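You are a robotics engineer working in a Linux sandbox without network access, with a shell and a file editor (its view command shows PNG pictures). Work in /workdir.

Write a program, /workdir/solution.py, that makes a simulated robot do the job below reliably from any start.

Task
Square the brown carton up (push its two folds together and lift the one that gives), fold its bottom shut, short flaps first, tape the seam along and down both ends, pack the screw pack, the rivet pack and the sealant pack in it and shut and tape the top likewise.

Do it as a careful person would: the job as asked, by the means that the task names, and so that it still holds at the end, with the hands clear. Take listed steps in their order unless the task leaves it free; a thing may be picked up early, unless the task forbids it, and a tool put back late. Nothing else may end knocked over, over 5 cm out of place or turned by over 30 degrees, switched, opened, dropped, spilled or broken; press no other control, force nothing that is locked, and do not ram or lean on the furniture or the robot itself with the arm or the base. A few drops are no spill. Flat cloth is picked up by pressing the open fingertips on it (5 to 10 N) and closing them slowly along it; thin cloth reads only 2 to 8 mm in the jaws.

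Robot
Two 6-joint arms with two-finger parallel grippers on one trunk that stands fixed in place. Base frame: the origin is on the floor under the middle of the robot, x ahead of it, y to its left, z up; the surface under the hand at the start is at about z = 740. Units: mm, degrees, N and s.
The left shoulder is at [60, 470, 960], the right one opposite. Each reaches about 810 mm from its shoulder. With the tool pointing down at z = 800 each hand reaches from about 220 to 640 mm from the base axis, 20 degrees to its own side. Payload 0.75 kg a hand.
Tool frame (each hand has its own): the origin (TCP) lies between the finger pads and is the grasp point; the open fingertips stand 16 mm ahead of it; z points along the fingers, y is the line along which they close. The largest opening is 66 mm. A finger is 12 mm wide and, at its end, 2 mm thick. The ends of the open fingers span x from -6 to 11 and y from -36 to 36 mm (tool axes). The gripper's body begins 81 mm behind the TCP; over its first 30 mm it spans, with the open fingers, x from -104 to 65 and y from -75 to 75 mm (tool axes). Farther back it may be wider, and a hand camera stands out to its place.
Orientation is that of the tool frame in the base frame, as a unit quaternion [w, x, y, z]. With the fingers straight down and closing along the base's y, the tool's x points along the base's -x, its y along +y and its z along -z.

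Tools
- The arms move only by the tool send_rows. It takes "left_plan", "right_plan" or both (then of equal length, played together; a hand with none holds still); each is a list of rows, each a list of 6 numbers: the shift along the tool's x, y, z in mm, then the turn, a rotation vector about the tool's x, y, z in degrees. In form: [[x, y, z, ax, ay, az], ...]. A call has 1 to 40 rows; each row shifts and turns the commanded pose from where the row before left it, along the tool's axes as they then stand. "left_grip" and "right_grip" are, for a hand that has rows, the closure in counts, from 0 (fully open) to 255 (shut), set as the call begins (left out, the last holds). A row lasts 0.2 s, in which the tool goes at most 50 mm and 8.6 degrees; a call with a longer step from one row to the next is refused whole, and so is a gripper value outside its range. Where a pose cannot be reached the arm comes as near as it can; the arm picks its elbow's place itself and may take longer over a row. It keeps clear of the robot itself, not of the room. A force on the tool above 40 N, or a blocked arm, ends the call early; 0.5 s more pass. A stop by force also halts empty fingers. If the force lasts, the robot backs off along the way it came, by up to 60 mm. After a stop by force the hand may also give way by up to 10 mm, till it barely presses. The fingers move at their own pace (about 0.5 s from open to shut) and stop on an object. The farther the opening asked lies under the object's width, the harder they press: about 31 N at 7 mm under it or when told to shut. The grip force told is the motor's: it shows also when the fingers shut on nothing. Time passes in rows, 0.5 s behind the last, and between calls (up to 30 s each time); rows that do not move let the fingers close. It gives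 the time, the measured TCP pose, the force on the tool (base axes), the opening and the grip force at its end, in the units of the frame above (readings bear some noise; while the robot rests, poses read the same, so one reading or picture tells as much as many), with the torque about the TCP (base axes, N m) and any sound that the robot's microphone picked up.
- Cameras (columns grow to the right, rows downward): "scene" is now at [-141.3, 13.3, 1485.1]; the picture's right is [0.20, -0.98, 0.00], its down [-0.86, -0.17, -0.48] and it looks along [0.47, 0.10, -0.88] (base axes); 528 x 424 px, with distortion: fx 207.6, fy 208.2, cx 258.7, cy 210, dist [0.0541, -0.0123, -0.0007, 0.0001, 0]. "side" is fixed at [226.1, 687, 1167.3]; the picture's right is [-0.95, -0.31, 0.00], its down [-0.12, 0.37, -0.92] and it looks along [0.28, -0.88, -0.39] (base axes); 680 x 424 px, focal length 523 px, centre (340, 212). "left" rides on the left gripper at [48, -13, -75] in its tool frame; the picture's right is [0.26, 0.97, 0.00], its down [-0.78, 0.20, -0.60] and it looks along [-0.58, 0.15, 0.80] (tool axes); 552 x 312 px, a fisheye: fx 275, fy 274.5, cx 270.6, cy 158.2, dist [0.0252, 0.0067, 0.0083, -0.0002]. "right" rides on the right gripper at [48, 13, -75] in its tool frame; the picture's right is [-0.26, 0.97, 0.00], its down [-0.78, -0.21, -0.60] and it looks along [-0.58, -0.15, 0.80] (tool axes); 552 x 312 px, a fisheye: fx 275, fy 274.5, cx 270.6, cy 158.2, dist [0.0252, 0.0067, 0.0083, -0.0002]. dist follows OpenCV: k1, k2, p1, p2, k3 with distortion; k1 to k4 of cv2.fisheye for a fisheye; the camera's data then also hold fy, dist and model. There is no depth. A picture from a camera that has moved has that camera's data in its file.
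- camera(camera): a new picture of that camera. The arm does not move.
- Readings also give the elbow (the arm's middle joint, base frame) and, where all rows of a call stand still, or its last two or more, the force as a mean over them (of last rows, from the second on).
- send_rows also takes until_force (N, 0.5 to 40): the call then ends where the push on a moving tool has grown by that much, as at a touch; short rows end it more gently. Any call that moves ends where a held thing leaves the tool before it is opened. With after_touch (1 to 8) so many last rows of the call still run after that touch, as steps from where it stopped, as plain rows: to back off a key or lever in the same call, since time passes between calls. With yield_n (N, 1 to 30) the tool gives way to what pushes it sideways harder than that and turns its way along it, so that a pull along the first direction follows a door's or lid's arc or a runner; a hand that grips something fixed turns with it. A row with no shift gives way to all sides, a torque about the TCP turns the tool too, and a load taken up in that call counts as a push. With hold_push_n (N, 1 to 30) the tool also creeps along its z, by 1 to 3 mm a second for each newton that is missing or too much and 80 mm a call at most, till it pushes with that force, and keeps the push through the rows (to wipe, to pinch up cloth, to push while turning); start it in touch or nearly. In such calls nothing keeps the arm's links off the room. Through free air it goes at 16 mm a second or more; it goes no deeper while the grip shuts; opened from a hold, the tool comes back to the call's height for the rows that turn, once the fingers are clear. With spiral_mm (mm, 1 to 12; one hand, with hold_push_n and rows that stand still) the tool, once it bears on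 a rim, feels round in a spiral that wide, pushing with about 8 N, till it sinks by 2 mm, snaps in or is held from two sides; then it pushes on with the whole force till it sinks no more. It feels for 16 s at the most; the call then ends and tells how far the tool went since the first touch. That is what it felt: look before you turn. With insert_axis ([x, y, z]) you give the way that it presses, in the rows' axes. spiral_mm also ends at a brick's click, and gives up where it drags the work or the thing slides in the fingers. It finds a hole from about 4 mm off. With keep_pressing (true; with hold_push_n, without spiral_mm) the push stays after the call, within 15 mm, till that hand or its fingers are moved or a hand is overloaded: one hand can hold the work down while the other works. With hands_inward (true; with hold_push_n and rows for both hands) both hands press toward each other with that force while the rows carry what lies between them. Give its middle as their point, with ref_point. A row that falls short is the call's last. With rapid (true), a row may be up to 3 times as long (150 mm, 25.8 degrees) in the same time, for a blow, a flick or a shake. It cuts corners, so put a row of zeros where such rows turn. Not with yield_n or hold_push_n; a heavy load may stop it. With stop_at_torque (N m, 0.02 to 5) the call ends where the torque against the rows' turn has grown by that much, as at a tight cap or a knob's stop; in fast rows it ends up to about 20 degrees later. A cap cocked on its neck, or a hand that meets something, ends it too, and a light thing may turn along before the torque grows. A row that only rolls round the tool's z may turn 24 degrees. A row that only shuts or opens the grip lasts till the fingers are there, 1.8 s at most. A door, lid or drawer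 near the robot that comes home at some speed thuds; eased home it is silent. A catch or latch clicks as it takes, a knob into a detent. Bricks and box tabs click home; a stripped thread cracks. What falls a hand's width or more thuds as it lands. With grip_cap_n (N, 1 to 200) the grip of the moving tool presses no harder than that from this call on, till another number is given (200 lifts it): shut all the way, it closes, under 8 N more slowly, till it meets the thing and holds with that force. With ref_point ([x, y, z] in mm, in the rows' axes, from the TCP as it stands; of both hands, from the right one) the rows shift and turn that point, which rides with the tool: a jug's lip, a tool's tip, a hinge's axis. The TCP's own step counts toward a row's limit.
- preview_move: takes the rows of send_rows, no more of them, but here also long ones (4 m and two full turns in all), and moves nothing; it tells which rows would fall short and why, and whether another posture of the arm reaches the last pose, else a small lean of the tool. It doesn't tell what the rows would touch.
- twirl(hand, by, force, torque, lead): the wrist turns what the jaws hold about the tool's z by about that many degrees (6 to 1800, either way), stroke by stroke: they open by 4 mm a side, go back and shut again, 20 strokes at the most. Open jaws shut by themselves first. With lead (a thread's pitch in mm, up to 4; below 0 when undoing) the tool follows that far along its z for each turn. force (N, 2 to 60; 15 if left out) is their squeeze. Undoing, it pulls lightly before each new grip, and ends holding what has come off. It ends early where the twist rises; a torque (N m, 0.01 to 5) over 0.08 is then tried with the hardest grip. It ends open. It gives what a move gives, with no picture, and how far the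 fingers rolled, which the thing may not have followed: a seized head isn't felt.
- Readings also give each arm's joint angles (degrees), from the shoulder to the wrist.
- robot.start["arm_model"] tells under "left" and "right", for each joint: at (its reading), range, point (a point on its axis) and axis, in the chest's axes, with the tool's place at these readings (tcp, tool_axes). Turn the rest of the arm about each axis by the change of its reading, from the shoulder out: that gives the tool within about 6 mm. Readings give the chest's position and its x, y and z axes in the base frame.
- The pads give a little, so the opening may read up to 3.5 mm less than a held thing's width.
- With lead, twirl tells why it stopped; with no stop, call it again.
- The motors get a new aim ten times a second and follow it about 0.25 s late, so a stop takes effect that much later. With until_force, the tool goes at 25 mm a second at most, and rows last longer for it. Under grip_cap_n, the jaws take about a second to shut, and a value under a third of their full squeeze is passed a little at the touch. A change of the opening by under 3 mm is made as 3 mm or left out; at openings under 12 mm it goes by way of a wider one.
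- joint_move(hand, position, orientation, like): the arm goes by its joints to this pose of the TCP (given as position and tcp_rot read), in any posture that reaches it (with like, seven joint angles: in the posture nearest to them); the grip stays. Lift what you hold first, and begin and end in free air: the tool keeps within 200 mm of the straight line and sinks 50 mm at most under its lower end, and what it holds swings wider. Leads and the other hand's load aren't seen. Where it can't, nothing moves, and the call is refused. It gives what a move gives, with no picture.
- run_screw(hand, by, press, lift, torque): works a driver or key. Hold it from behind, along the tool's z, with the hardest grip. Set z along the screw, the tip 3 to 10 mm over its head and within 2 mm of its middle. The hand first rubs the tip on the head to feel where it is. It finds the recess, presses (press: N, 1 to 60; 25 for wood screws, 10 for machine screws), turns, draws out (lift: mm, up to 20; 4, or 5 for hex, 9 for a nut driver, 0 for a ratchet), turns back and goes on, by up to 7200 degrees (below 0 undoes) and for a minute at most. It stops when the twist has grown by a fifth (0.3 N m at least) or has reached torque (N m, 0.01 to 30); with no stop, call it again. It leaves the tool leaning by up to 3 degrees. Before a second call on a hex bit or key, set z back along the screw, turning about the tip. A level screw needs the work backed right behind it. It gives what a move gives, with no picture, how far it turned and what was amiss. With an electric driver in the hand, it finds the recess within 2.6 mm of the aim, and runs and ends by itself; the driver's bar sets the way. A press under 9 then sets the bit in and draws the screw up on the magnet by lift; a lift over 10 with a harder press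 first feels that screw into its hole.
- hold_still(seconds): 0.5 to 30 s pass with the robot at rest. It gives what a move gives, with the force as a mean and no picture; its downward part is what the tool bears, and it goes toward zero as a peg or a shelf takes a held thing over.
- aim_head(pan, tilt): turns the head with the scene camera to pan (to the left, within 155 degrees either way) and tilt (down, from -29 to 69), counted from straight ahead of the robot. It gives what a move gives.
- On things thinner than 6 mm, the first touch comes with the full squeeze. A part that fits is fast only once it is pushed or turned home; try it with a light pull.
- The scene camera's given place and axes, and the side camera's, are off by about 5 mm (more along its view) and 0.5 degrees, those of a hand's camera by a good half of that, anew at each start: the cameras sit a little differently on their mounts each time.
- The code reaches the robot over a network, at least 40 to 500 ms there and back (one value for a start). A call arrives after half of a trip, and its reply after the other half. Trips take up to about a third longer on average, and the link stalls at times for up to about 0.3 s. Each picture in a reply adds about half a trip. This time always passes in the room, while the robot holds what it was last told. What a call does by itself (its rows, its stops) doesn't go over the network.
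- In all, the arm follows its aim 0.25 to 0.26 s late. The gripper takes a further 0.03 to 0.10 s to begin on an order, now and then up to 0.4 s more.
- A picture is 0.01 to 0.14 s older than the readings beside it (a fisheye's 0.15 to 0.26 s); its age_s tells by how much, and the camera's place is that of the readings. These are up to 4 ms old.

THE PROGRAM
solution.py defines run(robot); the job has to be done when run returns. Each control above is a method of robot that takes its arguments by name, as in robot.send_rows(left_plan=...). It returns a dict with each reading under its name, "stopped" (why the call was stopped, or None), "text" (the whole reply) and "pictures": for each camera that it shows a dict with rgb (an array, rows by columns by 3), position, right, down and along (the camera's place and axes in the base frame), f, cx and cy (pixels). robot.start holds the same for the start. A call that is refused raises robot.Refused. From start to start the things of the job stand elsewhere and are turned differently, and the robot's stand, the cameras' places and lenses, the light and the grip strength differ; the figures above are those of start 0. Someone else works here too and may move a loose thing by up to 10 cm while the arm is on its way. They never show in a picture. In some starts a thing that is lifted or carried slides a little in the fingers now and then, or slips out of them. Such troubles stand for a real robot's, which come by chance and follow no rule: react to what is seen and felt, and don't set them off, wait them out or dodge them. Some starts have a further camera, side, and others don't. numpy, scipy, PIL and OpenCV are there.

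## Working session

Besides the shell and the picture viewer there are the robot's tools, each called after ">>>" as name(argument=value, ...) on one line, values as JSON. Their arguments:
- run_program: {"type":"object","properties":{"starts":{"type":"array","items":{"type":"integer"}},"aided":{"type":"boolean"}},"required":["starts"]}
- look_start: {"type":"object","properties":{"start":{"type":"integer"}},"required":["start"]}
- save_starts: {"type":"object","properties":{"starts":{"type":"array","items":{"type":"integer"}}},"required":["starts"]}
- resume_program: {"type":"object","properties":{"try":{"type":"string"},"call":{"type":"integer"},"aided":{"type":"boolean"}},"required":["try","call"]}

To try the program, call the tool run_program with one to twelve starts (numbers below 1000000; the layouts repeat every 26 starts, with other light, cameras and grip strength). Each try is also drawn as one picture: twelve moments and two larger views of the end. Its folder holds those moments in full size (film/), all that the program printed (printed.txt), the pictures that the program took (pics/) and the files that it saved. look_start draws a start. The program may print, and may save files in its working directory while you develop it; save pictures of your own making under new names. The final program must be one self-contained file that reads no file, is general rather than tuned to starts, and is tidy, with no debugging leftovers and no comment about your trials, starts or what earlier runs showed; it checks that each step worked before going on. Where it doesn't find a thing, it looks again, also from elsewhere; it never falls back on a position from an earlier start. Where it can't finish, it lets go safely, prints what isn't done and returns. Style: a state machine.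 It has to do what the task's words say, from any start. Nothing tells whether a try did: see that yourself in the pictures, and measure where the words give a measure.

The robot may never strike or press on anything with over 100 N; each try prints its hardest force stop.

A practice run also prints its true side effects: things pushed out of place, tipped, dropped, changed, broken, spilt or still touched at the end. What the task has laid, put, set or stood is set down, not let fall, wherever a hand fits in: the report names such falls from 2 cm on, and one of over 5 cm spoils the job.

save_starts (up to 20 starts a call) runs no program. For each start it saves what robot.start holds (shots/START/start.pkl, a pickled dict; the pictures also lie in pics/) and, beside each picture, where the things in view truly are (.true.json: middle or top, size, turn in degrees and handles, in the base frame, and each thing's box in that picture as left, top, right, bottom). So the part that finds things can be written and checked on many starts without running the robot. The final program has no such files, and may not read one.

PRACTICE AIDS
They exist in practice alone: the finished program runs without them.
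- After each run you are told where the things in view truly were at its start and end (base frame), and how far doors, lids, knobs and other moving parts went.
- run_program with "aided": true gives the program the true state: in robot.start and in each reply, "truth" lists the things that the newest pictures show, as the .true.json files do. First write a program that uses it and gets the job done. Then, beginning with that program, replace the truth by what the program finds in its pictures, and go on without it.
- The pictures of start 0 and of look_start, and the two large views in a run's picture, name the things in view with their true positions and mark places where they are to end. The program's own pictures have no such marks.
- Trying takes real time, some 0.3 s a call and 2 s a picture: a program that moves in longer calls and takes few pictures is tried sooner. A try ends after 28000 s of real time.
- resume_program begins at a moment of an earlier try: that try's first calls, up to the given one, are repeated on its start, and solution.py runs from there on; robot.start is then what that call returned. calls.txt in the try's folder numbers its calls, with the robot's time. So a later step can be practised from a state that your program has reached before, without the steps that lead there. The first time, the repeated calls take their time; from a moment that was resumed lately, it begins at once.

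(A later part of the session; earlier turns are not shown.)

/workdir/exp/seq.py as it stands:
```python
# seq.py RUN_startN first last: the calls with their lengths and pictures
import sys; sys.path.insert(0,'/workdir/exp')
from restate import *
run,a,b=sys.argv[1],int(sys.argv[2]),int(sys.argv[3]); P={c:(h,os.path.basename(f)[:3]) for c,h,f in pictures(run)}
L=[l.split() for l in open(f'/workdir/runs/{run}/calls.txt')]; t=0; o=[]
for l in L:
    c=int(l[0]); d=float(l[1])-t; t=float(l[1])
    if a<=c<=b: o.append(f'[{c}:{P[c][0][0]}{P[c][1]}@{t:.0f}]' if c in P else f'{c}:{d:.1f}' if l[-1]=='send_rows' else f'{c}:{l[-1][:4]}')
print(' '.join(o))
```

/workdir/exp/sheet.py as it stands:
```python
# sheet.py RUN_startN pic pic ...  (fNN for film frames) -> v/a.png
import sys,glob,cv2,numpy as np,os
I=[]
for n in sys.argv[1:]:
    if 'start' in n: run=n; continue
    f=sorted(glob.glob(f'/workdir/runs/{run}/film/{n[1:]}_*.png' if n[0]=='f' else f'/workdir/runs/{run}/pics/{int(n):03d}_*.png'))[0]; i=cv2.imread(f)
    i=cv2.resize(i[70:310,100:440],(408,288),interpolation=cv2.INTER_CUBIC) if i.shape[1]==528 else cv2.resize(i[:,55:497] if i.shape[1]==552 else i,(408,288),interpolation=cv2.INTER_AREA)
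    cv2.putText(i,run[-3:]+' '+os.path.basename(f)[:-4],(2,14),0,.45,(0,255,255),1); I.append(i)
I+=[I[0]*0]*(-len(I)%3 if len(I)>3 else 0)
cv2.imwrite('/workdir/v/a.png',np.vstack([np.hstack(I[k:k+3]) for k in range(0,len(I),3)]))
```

```bash
cd /workdir && sed -n 1195,1400p solution.py
```

```text
        raise Trouble("the carton is not as it should be")

    def see_contents(self):
        """The packs that lie in the open carton."""
        place = self.see_carton().place
        view = self.look_from("right", place.p + 340 * Z, place.p)
        inside = lambda image: view.ground_map(image.astype(np.float32) * (1 - view.hidden), place + 38 * Z, (116, 80), 2)
        white = (np.abs(view.brown) < 0.25) & (view.light > 1.4 * np.median(inside(view.light)))
        colours = {"screw pack": view.brown < -0.15, "rivet pack": view.yellow - 1.5 * view.red > 0.35, "sealant pack": white}
        return [name for name, colour in colours.items() if inside(colour).sum() > 0.48 * PACKS[name][0] * PACKS[name][1]]

    def see_tape(self, hand):
        """Whether tape runs from the middle of the seam and down the end wall on a hand's side: it is browner than card, or it glares."""
        top, s = self.carton.top(), OWN_SIDE[hand]
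        view = self.look_from(hand, top @ (s * 240, 0, 100), top @ (s * 105, 0, -15))

        def gain(image, places):
            pixels = view.project(top @ [[(s * x, y, z) for y in range(-75, 76, 5)] for x, z in places])
            values, card = sample(image, pixels), (sample(view.brown, pixels) > 0.11) & (np.abs(np.arange(-75, 76, 5)) > 40)
            return np.median(values[:, 11:20], axis=1) / np.median(np.r_[1, values[card]])

        seam, wall = [(x, 2 * BOARD) for x in (5, 35, 70, 100)], [(END + 2, z) for z in (-10, -20, -30)]
        return np.maximum(gain(view.brown, seam), gain(view.light, seam)).min() > 1.08 and gain(view.brown, wall).min() > 1.25

    def recognise(self, shapes, reach, yaws):
        """Of (changes, meaning) finds the changes to the carton that explain its picture best, and tells their meaning."""
        for view in self.views(self.carton.place):
            found = [(*find_carton(view, self.carton.but(**changes), reach, yaws, (-6, 6)), meaning) for changes, meaning in shapes]
            carton, share, meaning = max(found, key=lambda entry: support(view, entry[0]) * (1 + entry[1]))
            if share > 0.62:
                self.carton = carton
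                return meaning
        raise Trouble("the carton cannot be made out")

    def viewpoints(self, hand):
        """Joint angles from which a hand's camera sees the flat carton, each as unlike the ones before as can be."""
        view, middle = View(self.robot.start["pictures"][hand]), self.flat @ FLAT_MIDDLE
        found, random = [], np.random.default_rng(0)
        for *eye, roll, nod in random.uniform((220, -560, 1020, 0, 4), (520, 160, 1180, 360, 18), (1500, 5)):
            tool = facing(hand, vec(*eye), middle, roll, nod)
            q = self.arms.solve(hand, tool, PARK, margin=12)
            if q is None or q[4] < 25 or abs(q[3]) > 70 or abs(q[5]) > 120 or tool.p[0] > 520:
                continue
            view.pose = tool @ MOUNT[hand]
            seen = in_clear_view(view.project(self.flat @ FLAT_TOP.points)).mean()
            found.append((np.linalg.norm(middle - eye) / 600 - seen, q))
        found, chosen = [q for _, q in sorted(found, key=lambda f: f[0])[:60]], []
        while found and len(chosen) < 9:
            chosen.append(max(found, key=lambda q: min((np.abs((q - c) * (2, 1, 1, 1, 1, 0.5)).sum() for c in chosen), default=0)))
        return sorted(chosen[:6], key=lambda q: q[5]) + chosen[6:]

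    def calibrate(self):
        """Learns the arms' and cameras' errors from pictures of the flat carton, which has to lie still meanwhile."""
        flat = self.see_flat()
        fit = Calibration(self.look("scene"), flat)
        for hand in HANDS:
            for q in self.viewpoints(hand):
                self.arms.move(step=45, **{hand: q})
                fit.add(hand, self.arms.joints(hand), self.look(hand))
                if fit.count(hand) == 6:
                    break
            self.park(hand)
        fit.solve()
        if np.linalg.norm(self.see_flat().p - flat.p) > 8 or min(map(fit.count, HANDS)) < 3:
            raise Trouble("the pictures of the flat carton do not agree")
        self.arms.zero, self.mount, self.scene_error, self.calibrated = fit.zero, fit.mount, fit.scene_error, True


# ---------------------------------------------------------------- the job

FLAT_PLACE, WORK_PLACE = on_bench(432, -110, -80), on_bench(400, -158, -72)
RESTS = [vec(80, y, TABLE) for y in (-90, 0, 20, 90, 110)]
SLOTS = {"screw pack": (-48, 42), "rivet pack": (58, 40), "sealant pack": (0, -32)}
LEANS = (0, -7, 7, -14, 14, -21, 21, -28, 28)
UP, CREASED, SPRUNG, DOWN = (0, 0, 0, 0), (45, 45, 0, 0), (80, 80, 53, 53), (90, 90, 90, 90)
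BENT = (70, 70, 22, 22), (80, 80, 53, 22), (80, 80, 22, 53)
SPREAD = dict(right=SHUT, left=OPEN)
MOST_VISITS, MOST_TAPINGS = 12, 5
LEVEL, WRIST_UP = vec(0, 0, 100, 0, 0, 0), vec(0, 0, 100, -90, -90, 0)


class Job(Senses):
    """The state machine: each state does one step, checks it and returns the next state."""

    def __init__(self, robot):
        super().__init__(robot)
        self.unpacked, self.slides, self.seams, self.tapings = list(PACKS), 0, 0, 0
        self.held = self.gun_home = self.handle_width = self.snag = None
        self.troubles = Trouble, robot.Refused, ValueError, cv2.error

    def run(self):
        state, visits = self.survey, collections.Counter()
        while state and visits[state] < MOST_VISITS:
            visits[state] += 1
            try:
                state = state()
            except self.troubles as trouble:
                print(f"{state.__name__}: {trouble}")
                state = self.recover
        if state:
            self.give_up()

    def give_up(self):
        with contextlib.suppress(*self.troubles):
            self.let_go()
        undone = ["squaring the carton up"] * (self.carton is None) + ["shutting and taping its bottom"] * (self.seams == 0)
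        print("Not done:", ", ".join([*undone, *[f"packing the {name}" for name in self.unpacked], "shutting and taping its top"]))

    def let_go(self):
        """Takes the hands off the carton, puts back what they carry and parks them."""
        arms = self.arms
        name, carrier, pose, rise = self.held if self.held and arms.width[self.held[1]] > 10 else [None] * 4
        arms.move(grip={h: max(arms.opening[h], 24) for h in HANDS if h != carrier}, wait=1, **arms.goal)
        for hand in sorted(HANDS, key=lambda h: -arms.at(h).p[2]):
            if hand == carrier:
                arms.withdraw(hand, 0, 1250 if name == GUN else 1070)
            elif not arms.parked(hand):
                arms.withdraw(hand, 80, 1070)
                self.park(hand)
        if name == GUN and not roll_of(self.things[GUN]):
            self.put_gun_down()
        elif name:
            self.put(carrier, pose, rise)
        self.held = None
        arms.settle(*HANDS)

    def recover(self):
        """After any trouble: lets go, looks how far the job has truly come and goes on from there."""
        self.let_go()
        if self.gun_home and self.gun_astray():
            return self.retrieve_gun
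        last = self.carton
        if last is None:
            return self.clear_bench if self.calibrated else self.survey
        if self.seams and self.unpacked:
            shapes = [(dict(lying=0, upper=UP, lower=90), self.check_contents)]
            shapes += [] if last.lower else [(dict(lying=0), self.tip_over), (dict(lying=1), self.set_upright)]
        elif last.upper[FAR] > 30:
            shapes = [(dict(upper=SPRUNG), self.shut_again), (dict(upper=DOWN), self.check_seam)]
        elif last.upper[RIGHT] > 30:
            shapes = [*[(dict(upper=upper), self.fold_long) for upper in (CREASED, *BENT)], (dict(upper=SPRUNG), self.shut_again)]
        elif self.seams:
            shapes = [(dict(upper=UP), self.fold_top), (dict(upper=CREASED), self.fold_top)]
        else:
            shapes = [(dict(lying=0, corner=corner), self.overfold) for corner in (45, 70, 95, 120)]
            if last.lying:
                shapes += [(dict(corner=corner), self.stand) for corner in (8, 32, 56, 80)]
        return self.recognise(shapes, 160, range(-24, 25, 8))

    def survey(self):
        self.robot.aim_head(**GAZE)
        self.park(*HANDS)
        self.arms.move(grip={h: OPEN for h in HANDS})
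        self.calibrate()
        self.snag = self.flat @ FAR_CORNER
        return self.clear_bench

    def easiest(self, options, others, rise):
        """Of (cost, hand, pose, ...) the cheapest that can be reached from above and keeps the hand clear of other things."""
        for _, hand, pose, *rest in sorted(options, key=lambda option: option[0]):
            body = pose @ hand_points(OPEN)
            joints = [self.arms.solve(hand, tool, PARK, margin=5) for tool in (pose, pose + rise * Z, before_taking(pose))]
            clear = body[:, 2].min() > (TABLE if pose.p[2] > TABLE else BENCH) + 3 and clearance(body, others) > 6
            if clear and all(q is not None and q[2] > 26 and q[4] > 15 for q in joints):
                return hand, pose, *rest
        raise Trouble("no hand can get at it")

    def others(self, name):
        return [pack_block(other, self.things[other]) for other in self.unpacked if other != name]

    def take(self, name, hand, grasp, rise, opening=OPEN):
        """Picks a thing up, the tool posed as `grasp` in its frame."""
        arms, pose = self.arms, self.things[name] @ grasp
        arms.go(42, grip={hand: OPEN}, **{hand: arms.posture(hand, pose + rise * Z)})
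        arms.settle(hand)
        arms.go(20, **{hand: before_taking(pose)})
        self.things[name] = self.see_closely(name, hand)
        pose = self.things[name] @ grasp
        arms.go(15, grip={hand: opening}, **{hand: pose + 45 * Z})
        self.see_closely(name, hand)
        arms.steer(hand, pose + 32 * Z)
        arms.steer(hand, pose + Z, times=2)
        check(arms.miss(hand) < 10, f"the fingers have not got round the {name}")
        arms.go(grip={hand: SHUT}, squeeze=HARDEST if name == GUN else GENTLY, wait=6)
        arms.withdraw(hand, 0, pose.p[2] + rise)
        self.held = name, hand, pose, arms.aim(hand).p[2] - pose.p[2]
        check(arms.width[hand] > 10, f"the {name} has not come along")

    def put(self, hand, pose, rise):
        arms = self.arms
        arms.go(30, **{hand: arms.posture(hand, pose + rise * Z)})
        arms.go(15, **{hand: pose + 15 * Z})
        check(arms.miss(hand) < 14, "something is in the way")
        arms.steer(hand, pose + 2 * Z)
        arms.go(grip={hand: min(arms.width[hand] + 14, OPEN)}, wait=1)
        self.held = None
        arms.go(20, **{hand: pose + rise * Z})
        arms.go(42, **{hand: PARK})

    def clear_bench(self):
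        """Sets the packs aside on the robot's own table, one at a time."""
        self.see_packs(self.unpacked)
        waiting = [name for name in self.unpacked if self.things[name].p[2] < TABLE]
        if not waiting:
            return self.shift_flat
        name = min(waiting, key=lambda name: self.things[name].p[0])
```

```bash
cd /workdir && sed -n 1500,1870p solution.py
```

```text
    def stand(self):
        """Takes the lying carton by the upper one of its bottom flaps and stands it up, bottom uppermost."""
        arms, lying = self.arms, self.carton
        if lying.corner < 18:
            return self.shift_flat
        pinch = pinching(lying, -10, 0)
        scoop = [pinch.about(pinch.p, lying.place.R[:, 0], -pitch) + lying.place.R @ (0, depth, up) for pitch, depth, up in
                 ((45, -62, 110), (45, -62, 8), (32, -25, -2), (16, 0, -2))]
        arms.go(42, grip=dict(right=50), right=arms.posture("right", scoop[0], vec(70, 0, 140, -100, 60, 50)))
        arms.go(12, right=scoop[1])
        arms.go(12, right=scoop[2:])
        self.pinch("right")
        corner = lying.corner + 16
        self.carton = Carton(WORK_PLACE @ Pose(20 * X), corner=corner)
        end = pinching(self.carton, -10, 0)
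        way = {r: scoop[-1].toward(end, (r - 16) / 74) for r in (18, 30, 45, 68, 90)}
        arms.go(15, 5, right=[pose + (BENCH + 221 * sind(r) + 170 * sind(corner + 4) * cosd(r) + 15 - pose.p[2]) * Z for r, pose in way.items()])
        arms.go(5, right=end)
        arms.go(grip=dict(right=40), wait=2)
        arms.go(30, right=[end.back(95), PARK])
        self.see_carton((-16, -8, 0, 8, 16))
        return self.overfold

    def overfold(self):
        """Shifts the far wall past the right angle while the left hand stops the rest, so that the carton stays square."""
        arms, carton = self.arms, self.carton
        pinch = pinching(carton)
        above = pinch.back(110).about(pinch.back(95).p, carton.place.R[:, 0], 15)
        arms.go(42, grip=dict(left=SHUT, right=50), left=arms.posture("left", on_left_wall(carton, 70) + 60 * Z, WRIST_UP), right=arms.posture("right", above))
        arms.settle(*HANDS)
        arms.go(15, left=on_left_wall(carton, 15), right=pinch)
        self.pinch("right")
        corners = (*np.linspace(carton.corner, 136, 6), 120, 100, 80) if carton.corner < 78 else (80,)
        shapes = [Carton(WORK_PLACE + 2 * Z, corner=corner) for corner in corners]
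        arms.go(8, left=[on_left_wall(shape) for shape in shapes], right=[pinching(shape) for shape in shapes])
        arms.go(20, left=on_left_wall(shapes[-1], 90) + 60 * Z, right=(pinching(shapes[-1]) + -2 * Z).pushing(-5 * Z))
        self.see_carton((-8, 0, 8), place=WORK_PLACE, corner=80)
        return self.fold_left

    def crease(self, *hands):
        """Bends short flaps all the way in, so that they no longer stand up.

        One hand alone pushes close to the wall that the other holds, so as not to push the walls askew."""
        arms, angles = self.arms, (0, 15, 30, 45, 60, 80, 104)
        holder, = set(HANDS) - set(hands) or [None]
        top = self.carton.top() @ Pose(OWN_SIDE.get(holder, 0) * 85 * (self.carton.across() - Y))
        aside = lambda angle: np.interp(angle, (30, 65), (24 * OWN_SIDE.get(holder, 0), 0))
        drag = -2.5 * OWN_SIDE.get(holder, 0) * top.R[:, 1]
        hold = {holder: [arms.aim(holder).pushing(top.R @ (-4 * OWN_SIDE[holder] * cosd(a) * (a > 0), 0, -5)) for a in angles]} if holder else {}
        arms.go(grip={h: 52 for h in hands}, **{h: arms.posture(h, on_short_flap(top, h, 0, aside(0), gap=60) + 50 * Z) for h in hands})
        arms.settle(*hands)
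        arms.go(12, **{h: [on_short_flap(top, h, 0, aside(0), gap=gap) for gap in (50, 4)] for h in hands})
        arms.go(7, **{h: [on_short_flap(top, h, a, aside(a), force=4.5 * (a > 0)).pushing(drag * (40 < a < 90)) for a in angles] for h in hands}, **hold)
        arms.go(15, **{h: [on_short_flap(top, h, a, aside(90), gap=gap) for a, gap in ((75, 4), (50, 4), (0, 30))] for h in hands})
        self.see_carton((-5, 0, 5), place=on_bench(*top.p[:2], yaw_of(top)), corner=90, upper=(45, 45 * ("right" in hands), 0, 0))

    def fold_left(self):
        self.crease("left")
        return self.fold_right

    def fold_right(self):
        arms, pinch, hold = self.arms, self.arms.aim("right"), on_near_flap(self.carton.top())
        arms.go(15, grip=dict(left=56), left=[hold.back(70), hold])
        self.pinch("left")
        arms.go(grip=dict(right=30), wait=2, right=pinch)
        arms.go(20, right=pinch.back(95))
        self.crease("right")
        arms.go(grip=dict(left=30), wait=2, left=hold)
        arms.go(20, left=hold.back(70))
        return self.fold_long

    def fold_top(self):
        self.centred()
        self.crease(*HANDS)
        return self.fold_long

    def centred(self):
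        """The standing carton, after it has been moved back to the work place if it has strayed."""
        carton = self.see_carton()
        for _ in range(3):
            off = WORK_PLACE.inv() @ carton.place
            if np.linalg.norm(off.p) > 25 or abs(yaw_of(off)) > 5:
                self.carry(carton.top(), carton.but(place=WORK_PLACE).top())
                carton = self.see_carton(place=WORK_PLACE)
        return carton

    def carry(self, begin, end):
        """Both hands lift the carton by its end walls and set it down elsewhere."""
        def hold(step, swing, top, *stages):
            self.arms.go(step, swing, **{h: [by_end_wall(top, h, *stage) for stage in stages] for h in HANDS})

        self.arms.go(grip={h: OPEN for h in HANDS}, **{h: self.arms.posture(h, by_end_wall(begin, h, 50, 40)) for h in HANDS})
        hold(6, 7, begin, (10, 0), (0, 0), (0, 0, 12), (0, 30, 12))
        hold(6, 2, end, (0, 30, 12), (0, 0, 12), (0, 0), (15, 0))
        hold(20, 7, end, (50, 80))
        self.park(*HANDS)

    def push_long(self, hand, **holder):
        """A stiff flap is first pushed close to the hand that holds the carton, so as not to turn it.

        If the carton has slid away all the same, that hand tells how far, and the flap is pushed once more."""
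        arms, top = self.arms, self.carton.top()
        arc = (0, 0), (25, 0), (45, 3), (65, 6), (80, 9), (90, 15)
        stages = [*[(*stage, 15) for stage in arc], (68, 0, 15), (68, 0), *arc[-2:]] if holder else arc
        way = [on_long_flap(top, hand, angle, SPREAD[hand], *more) for angle, *more in stages]
        arms.go(20, grip={hand: max(SPREAD[hand], 16)}, **{hand: [on_long_flap(top, hand, 0, SPREAD[hand], out=145), way[0]]})
        arms.go(7, grip={hand: SPREAD[hand]}, **{hand: way[1:]}, **holder)
        slid = sum(arms.off(h) @ top.R[:, 1] for h in holder)
        if slid < -12:
            self.carton = self.carton.but(place=self.carton.place + (slid - 3) * top.R[:, 1])
            arms.go(7, **{hand: [on_long_flap(self.carton.top(), hand, angle, SPREAD[hand], *more) for angle, *more in stages[1:]]})

    def keep_shut(self):
        """The left hand stays across the seam and holds both long flaps down."""
        pose, tips = on_long_flap(self.carton.top(), "right", 90), [self.arms.at(h) @ FINGERTIP for h in HANDS]
        self.arms.go(right=[pose, pose + 100 * Z, PARK])
        tips = self.see_carton(upper=DOWN, corner=90).top().inv() @ tips
        if (np.abs(tips[:, 1] - (0, 30)) > 45).any() or tips[:, 2].max() > 28:
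            self.carton = self.carton.but(upper=CREASED)
            raise Trouble("the long flaps have not gone down")
        check(yaw_of(self.carton.place) > yaw_of(WORK_PLACE) - 7, "the carton has turned too far to be taped")
        return self.fetch_gun

    def fold_long(self):
        """Bends the long flaps in over the short ones; then one hand after the other lets go and pushes its flap down."""
        arms, top = self.arms, self.centred().top()
        arms.go(20, grip={h: 48 for h in HANDS}, **{h: [arms.posture(h, forking(top, h, -10).back(40)), forking(top, h, -10)] for h in HANDS})
        arms.go(8, **{h: [forking(top, h, 50), forking(top, h, 75, 3), forking(top, h, 98, 5)] for h in HANDS})
        arms.go(swing=3, grip={h: 16 for h in HANDS}, **{h: [bending(top, h, a, 1, 5) for a in (12, 25, 45)] for h in HANDS})
        arms.go(swing=3, grip={h: SHUT for h in HANDS}, wait=2, **{h: [bending(top, h, a, force=4) for a in (45, 52)] for h in HANDS})
        make_way = [bending(top, "left", a, force=11).pushing(f * top.R[:, 1]) for a, f in ((48, 1), (40, 3), (25, 3), (20, 1), (20, 0))]
        for hand, other_hand in (("right", dict(left=make_way)), ("left", {})):
            self.leave_flap(top, hand)
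            self.push_long(hand, **other_hand)
        return self.keep_shut

    def leave_flap(self, top, hand):
        """Draws the fork off its long flap. If a finger catches, the fork goes back in and comes off with the flap upright."""
        arms, loose = self.arms, bending(top, hand, 35) + 6 * Z
        arms.go(swing=4, **{hand: loose})
        arms.go(grip={hand: 16}, wait=1)
        arms.go(15, **{hand: [loose.back(45), loose.back(97)]})
        if arms.miss(hand) > 15:
            arms.go(grip={hand: 44}, wait=3)
            arms.go(10, grip={hand: 20}, **{hand: loose})
            arms.go(8, 4, grip={hand: 40}, **{hand: [forking(top, hand, 90), forking(top, hand, 60)]})
            arms.go(12, **{hand: forking(top, hand, 60).back(85)})
            check(arms.miss(hand) < 15, f"the {hand} hand has caught on its flap")

    def shut_again(self):
        """Pushes long flaps down that have been shut before."""
        top = self.centred().top()
        for hand in SPREAD:
            self.arms.go(**{hand: self.arms.posture(hand, on_long_flap(top, hand, 0) + top.R @ (OWN_SIDE[hand] * 90, 0, 20))})
            self.push_long(hand)
        return self.keep_shut

    def fetch_gun(self):
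        gun = self.see_gun()
        self.gun_home = self.gun_home or gun_on_bench(gun, 0)
        check(not roll_of(gun), "the tape gun does not lie on its plate")
        self.take(GUN, "right", holding_gun(Pose()), 220, 44)
        return self.seat_gun

    def seat_gun(self):
        """The gun droops in the fingers: its nose is propped on the bench while the hand turns square to it."""
        def prop(step, swing, *stages):
            self.arms.go(step, swing, right=[self.arms.posture("right", propping_gun(*stage), LEVEL) for stage in stages])

        self.see_seat()
        prop(25, 6, (45, 40, 70))
        prop(10, 4, (45, 40), (45, 25), (45, 10), (48, 0), (60, 0))
        prop(25, 6, (75, 0, 30), (90, 0, 140))
        check(abs(self.see_seat()[0]) < 14, "the tape gun sits askew in the fingers")
        self.handle_width = self.arms.width["right"]
        return self.tape_right_end

    def roll(self, step, *stages, twist=0):
        self.arms.go(step, 4, right=[rolling(self.carton.top(), self.seat, twist, *stage) for stage in stages])

    def twist(self):
        """A push on the roller twists the gun between the fingers, and their opening tells by how much."""
        return PAD_TWIST * np.clip(self.arms.width["right"] - self.handle_width, 0, 7)

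    def tape_right_end(self):
        """Presses the roller on the wall until that bears against it or tape is heard, and then rolls it up to the edge.

        The hand goes deeper where the gun gives way in the fingers, and when the seam has to be taped anew."""
        arms, top, x, z = self.arms, self.carton.top(), AT_WALL - 2 * min(self.tapings, 3), -41
        self.roll(25, (x + 60, 20, -30), (x + 30, z, -45))
        check(arms.miss("right") < 22, "the tape gun has met something on its way")
        self.roll(6, (x, z, -45, (-3, 0)))
        stuck = "rip" in arms.heard
        for _ in range(13):
            self.roll(6, (x, z, -45, (-6.5, 0)), twist=-self.twist())
            slack, below = -arms.off("right") @ top.R[:, 0], -roller_height(top, arms.at("right"), self.seat, -self.twist())
            if below < 12:
                return self.tape_seam
            stuck = stuck or "rip" in arms.heard or slack < 3 or x < AT_WALL - 9
            deeper, higher = (np.clip(slack - 6.5, 0, 3), min(below - 7, 13)) if stuck else (3.5, 0)
            x, z = max(x - deeper, AT_WALL - 11), z + higher
        raise Trouble("the roller does not get up the wall")

    def tape_seam(self):
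        """Rolls over the edge and along the seam; once the tape holds the flaps, the left hand moves aside and holds the carton."""
        arms, top, r = self.arms, self.carton.top(), ROLLER_RADIUS

        def roll_on(*way):
            """Where the roller bears on the flaps, the hand's height tells how far the gun has slid along its handle."""
            self.roll(*way)
            self.seat[1] += arms.off("right")[2]

        roll_on(6, (AT_WALL + 2, -10, -42), (AT_WALL + 4, 10, -32), (AT_WALL - 8, r + 14, -15), (108, r + 10, -5), (108, r, 0), (108, r, 0, (0, -11)))
        roll_on(6, (108, r, 0, (0, -8)), (20, r, 5, (-2, -8)), (20, r, 5, (0, -10)))
        straddle = arms.aim("left")
        arms.go(grip=dict(left=30), left=[straddle, straddle + 40 * Z, arms.posture("left", on_far_corner(top, 28))])
        arms.go(6, left=[on_far_corner(top), on_far_corner(top, force=27)])
        roll_on(12, (20, r, 5, (0, -8)), (-112, r, 20, (0, -8)))
        check("rip" in arms.heard, "no tape has come off the roll")
        return self.tape_left_end

    def tape_left_end(self):
        """Presses the roller on the wall until tape is heard to come off the roll, and then rolls it down.

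        The hand follows the gun's twist, or else the roller would sink before the tape sticks."""
        arms, top = self.arms, self.carton.top()
        self.roll(6, (-116, ROLLER_RADIUS, 25), (-AT_WALL, 15, 45), (-AT_WALL - 8, 2, 62), (-AT_WALL - 10, -14, 70), (-AT_WALL, -14, 70))
        rolled, twist, shift = 0, 0, 2
        while shift < 27 and rolled < 60 and roller_height(top, arms.at("right"), self.seat, self.twist()) > -45:
            arms.steer("right", rolling(top, self.seat, twist, shift - AT_WALL, -14 - rolled, 70, (3, 0)))
            ripping = "rip" in arms.heard
            if rolled and "snap" in arms.heard:
                break
            if rolled or ripping or twist > 12:
                rolled, twist = rolled + 9, twist + (0 if rolled and ripping else 2)
            elif self.twist() > twist - 1:
                twist += 2
            else:
                shift += 3
        self.roll(6, (-AT_WALL - 14, -50, 62))
        arms.go(left=[on_far_corner(top), *[on_far_corner(top, up) + top.R @ (x, y, 0) for x, y, up in ((0, 0, 18), (-105, 52, 18), (-305, 52, 53))], PARK])
        self.roll(15, (-185, -35, 30), (-205, -30, 15))
        self.roll(25, (-190, 60, 10), (120, 80, 0))
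        return self.return_gun

    def return_gun(self):
        self.put_gun_down()
        return self.retrieve_gun if self.gun_astray() else self.check_seam

    def put_gun_down(self):
        """A gun that has slid far along its handle would fall when turned level; it is laid down nose first, not yet in its place."""
        arms = self.arms
        arms.go(25, 6, right=arms.posture("right", propping_gun(90, 0, 200), LEVEL))
        along = self.see_seat()[1]
        if along > 35:
            way = [laying_gun(75, along) + 30 * Z, *[laying_gun(angle, along) for angle in range(75, -1, -15)]]
        else:
            way = [holding_gun(self.gun_home, *np.clip(self.seat, -20, (20, 35, 20))) + up * Z for up in (240, 2)]
        arms.go(25, 6, right=arms.posture("right", way[0]))
        arms.go(10, right=way[1:])
        arms.go(grip=dict(right=44), wait=2)
        self.held = None
        arms.go(right=[way[-1] + 120 * Z, PARK])

    def gun_astray(self):
        off = self.gun_home.inv() @ self.see_gun()
        return np.linalg.norm(off.p) > 35 or np.linalg.norm(rotvec(off.R)) > 20

    def retrieve_gun(self):
        """A gun that has gone astray is drawn within reach, rolled on to its plate and carried to its place."""
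        gun = self.things[GUN]
        if self.arms.solve("right", holding_gun(gun_on_bench(gun, 0)) + 220 * Z, PARK) is None:
            top = gun @ (37, 9, 0) + (52 if roll_of(gun) % 180 else 26) * Z
            self.slide([top + way * unit((SHOULDER["right"] - top) * (1, 1, 0)) for way in (0, 55, 110)])
        elif roll_of(gun):
            self.roll_gun(gun)
        else:
            self.fetch_gun()
            self.put_gun_down()
        return self.retrieve_gun if self.gun_astray() else self.recover

    def roll_gun(self, gun):
        """Takes the gun to its own place and there rolls it, till it tips over on to its next side."""
        arms, roll = self.arms, roll_of(gun)
        end = Pose(R=turn(Z, 180 * (roll == 90)))
        grasp = holding_gun(Pose(), 0, 20).about(GUN_HANDLE, X, -roll) @ end
        angles = np.linspace(roll, 0.4 * roll if roll % 180 else -100, 5)
        way = [gun_on_bench(self.gun_home @ end @ Pose(R=turn(Z, 180)), angle) @ grasp + 3 * Z for angle in angles]
        self.take(GUN, "right", Pose(grasp.p, gun.R.T @ gun_on_bench(gun, roll).R @ grasp.R), 160, 56)
        arms.go(25, right=arms.posture("right", way[0] + 160 * Z))
        arms.go(12, 5, right=way)
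        arms.go(grip=dict(right=50), wait=2)
        self.held = None
        arms.go(20, right=[way[-1].back(50), way[-1].back(50) + 130 * Z, PARK])

    def check_seam(self):
        """The tape has to hold the flaps down, and to reach down both ends."""
        held_down = self.recognise([(dict(upper=DOWN), True), (dict(upper=SPRUNG), False)], 60, (-6, 0, 6))
        self.tapings += 1
        if not all(map(self.see_tape, HANDS)):
            if self.tapings < MOST_TAPINGS or not held_down:
                return self.shut_again
            print(f"Not done: tape is not seen down both ends of the {'top' if self.seams else 'bottom'} seam")
        self.see_carton(upper=DOWN, corner=90)
        self.seams, self.tapings = self.seams + 1, 0
        return self.tip_over if self.unpacked else None

    def roll_over(self, y, z, roll, then):
        """Takes the carton by its end walls at y, z and gives it a quarter turn toward the robot, after which it is as `then`."""
        arms, carton = self.arms, self.carton
        corners = carton.place.inv() @ np.concatenate([panel.corners() for panel in carton.panels()]) - (0, y, z)
        height = lambda angle: -(corners @ turn(X, angle)[2]).min()
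        begin, end = carton.place @ Pose((0, y, 0)), WORK_PLACE @ Pose((0, -40, 0))

        def hold(step, *stages):
            arms.go(step, 4, **{h: [on_end_wall(begin.toward(end, angle / 90), h, 0, height(angle) + up, roll + angle, gap, force)
                                    for angle, up, gap, force in stages] for h in HANDS})

        arms.go(grip={h: OPEN for h in HANDS}, **{h: arms.posture(h, on_end_wall(begin, h, 0, z + 40, roll, 70), WRIST_UP) for h in HANDS})
        arms.settle(*HANDS)
        hold(20, (0, 0, 40, 0), (0, 0, 10, 0))
        hold(3, (0, 0, 0, 0), (0, 0, 0, 14))
        hold(10, *[(angle, 14, 0, 14) for angle in range(0, 91, 15)], (90, 0, 0, 14))
        hold(12, (90, 0, 0, 0), (90, 5, 35, 0), (90, 40, 70, 0))
        self.carton = then
        self.see_carton(place=end @ Pose((0, z + BENCH - carton.pose().p[2], 0)))

    def tip_over(self):
        self.roll_over(45, 146, -45, self.carton.but(lying=1))
        return self.set_upright

    def set_upright(self):
        self.roll_over(22, 129, -90, self.carton.but(lying=0, upper=UP, lower=90))
        self.park(*HANDS)
        return self.pack

    def pack(self):
        """Puts the next pack in. The hand nearly fills the carton, so it leans, and sets the pack down on one edge.

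        The pack is taken with the camera facing the robot, for it stands out best against the robot's own table."""
        name = self.unpacked[0]
        self.see_packs(self.unpacked)
        pack, place = self.things[name], self.centred().place
        body, slot = hand_points(2 * PACKS[name][1] + 12), Pose((*SLOTS[name], 2 * BOARD))

        def inside(pitch, lean, roll):
            return on_pack(slot, pitch, 0, roll).about(slot @ (0, -np.sign(lean) * PACKS[name][1], 0), X, lean)

        def room(way):
            points = inside(*way) @ body
            gaps = (END - 12, SIDE) - np.abs(points[points[:, 2] < 2 * RIM + FLAP + 25, :2]).max(0)
            return gaps.min() + gaps.sum() / 10

        ways = [way for way in itertools.product(range(-36, 37, 4), range(-20, 21, 4), (0, 180))
                if all(self.arms.solve("right", place @ inside(*way) + up * Z, PARK, margin=12) is not None for up in (0, 215))]
        pitch, lean, roll = way = max(ways, key=room)
        _, pose = self.easiest([(abs(lean) + (pose := on_pack(pack @ Pose(R=turn(Z, end)), pitch, lean, roll)).R[:, 0] @ (Y - X), "right", pose)
                                for lean in LEANS for end in (0, 180)], self.others(name), 70)
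        self.take(name, "right", pack.inv() @ pose, 70)
        self.arms.go(30, right=Pose((150, -200, TABLE + 200), pose.R))
        self.put("right", self.see_carton().place @ inside(*way), 215)
        return self.check_contents

    def check_contents(self):
        inside = self.see_contents()
        self.unpacked = [name for name in PACKS if name not in inside]
        return self.pack if self.unpacked else self.fold_top


def run(robot):
    Job(robot).run()
```

```bash
cd /workdir && python3 exp/seq.py 148_start336 360 500; python3 exp/sheet.py 148_start336 385 390 391 408 409 432 454 459 461 464 466 472 478 484 492
```

```text
360:2.3 361:3.4 362:7.7 363:1.5 364:1.1 365:2.3 366:2.7 367:4.1 368:4.6 [369:s408@844] [370:s409@845] 371:7.9 372:2.3 373:hold [374:r413@856] 375:1.6 376:hold [377:r416@860] 378:1.5 379:1.3 380:1.0 381:2.1 382:3.7 383:hold [384:r423@870] 385:7.6 386:4.7 387:1.5 388:1.7 389:1.5 390:2.5 391:hold [392:r432@891] 393:3.7 394:1.8 395:0.9 396:0.8 397:0.9 398:1.3 399:1.3 400:1.3 401:8.8 402:1.3 403:4.9 404:3.5 405:2.7 406:4.1 407:1.4 408:3.7 409:3.7 410:4.9 411:6.9 412:hold [413:r454@951] 414:8.2 415:5.5 416:1.3 417:7.1 [418:s459@973] [419:s460@975] [420:s461@976] 421:4.3 422:hold [423:l464@981] 424:3.9 [425:s466@985] 426:4.8 427:4.8 428:3.6 429:1.7 430:3.9 [431:s472@1004] 432:5.5 433:4.7 434:7.2 435:1.7 436:4.0 [437:s478@1028] 438:5.7 439:4.8 440:7.4 441:1.7 442:3.9 [443:s484@1051] 444:5.2 445:1.9 446:4.1 447:4.8 448:2.2 449:4.2 450:5.3 [451:s492@1079] 452:1.8 453:3.8 454:4.1 [455:s496@1089] [456:s497@1091] [457:s498@1092] 458:5.8 459:5.0 460:7.9 461:1.8 462:3.9 [463:s504@1116] 464:6.6 465:4.7 466:9.0 467:0.9 468:1.8 469:3.9 [470:s511@1143] 471:aim_ [472:s513@1145] 473:aim_ 474:5.2 475:hold [476:l517@1153] 477:4.9 478:5.6 479:1.7 480:0.9 481:0.9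 482:4.6 483:1.4 484:1.7 485:1.5 486:3.2 487:1.5 488:1.6 [489:s530@1183] [490:s531@1185] 491:aim_ [492:s533@1187] 493:aim_ 494:4.6 495:hold [496:l537@1194] 497:4.2 498:4.1 499:hold [500:r541@1204]
```

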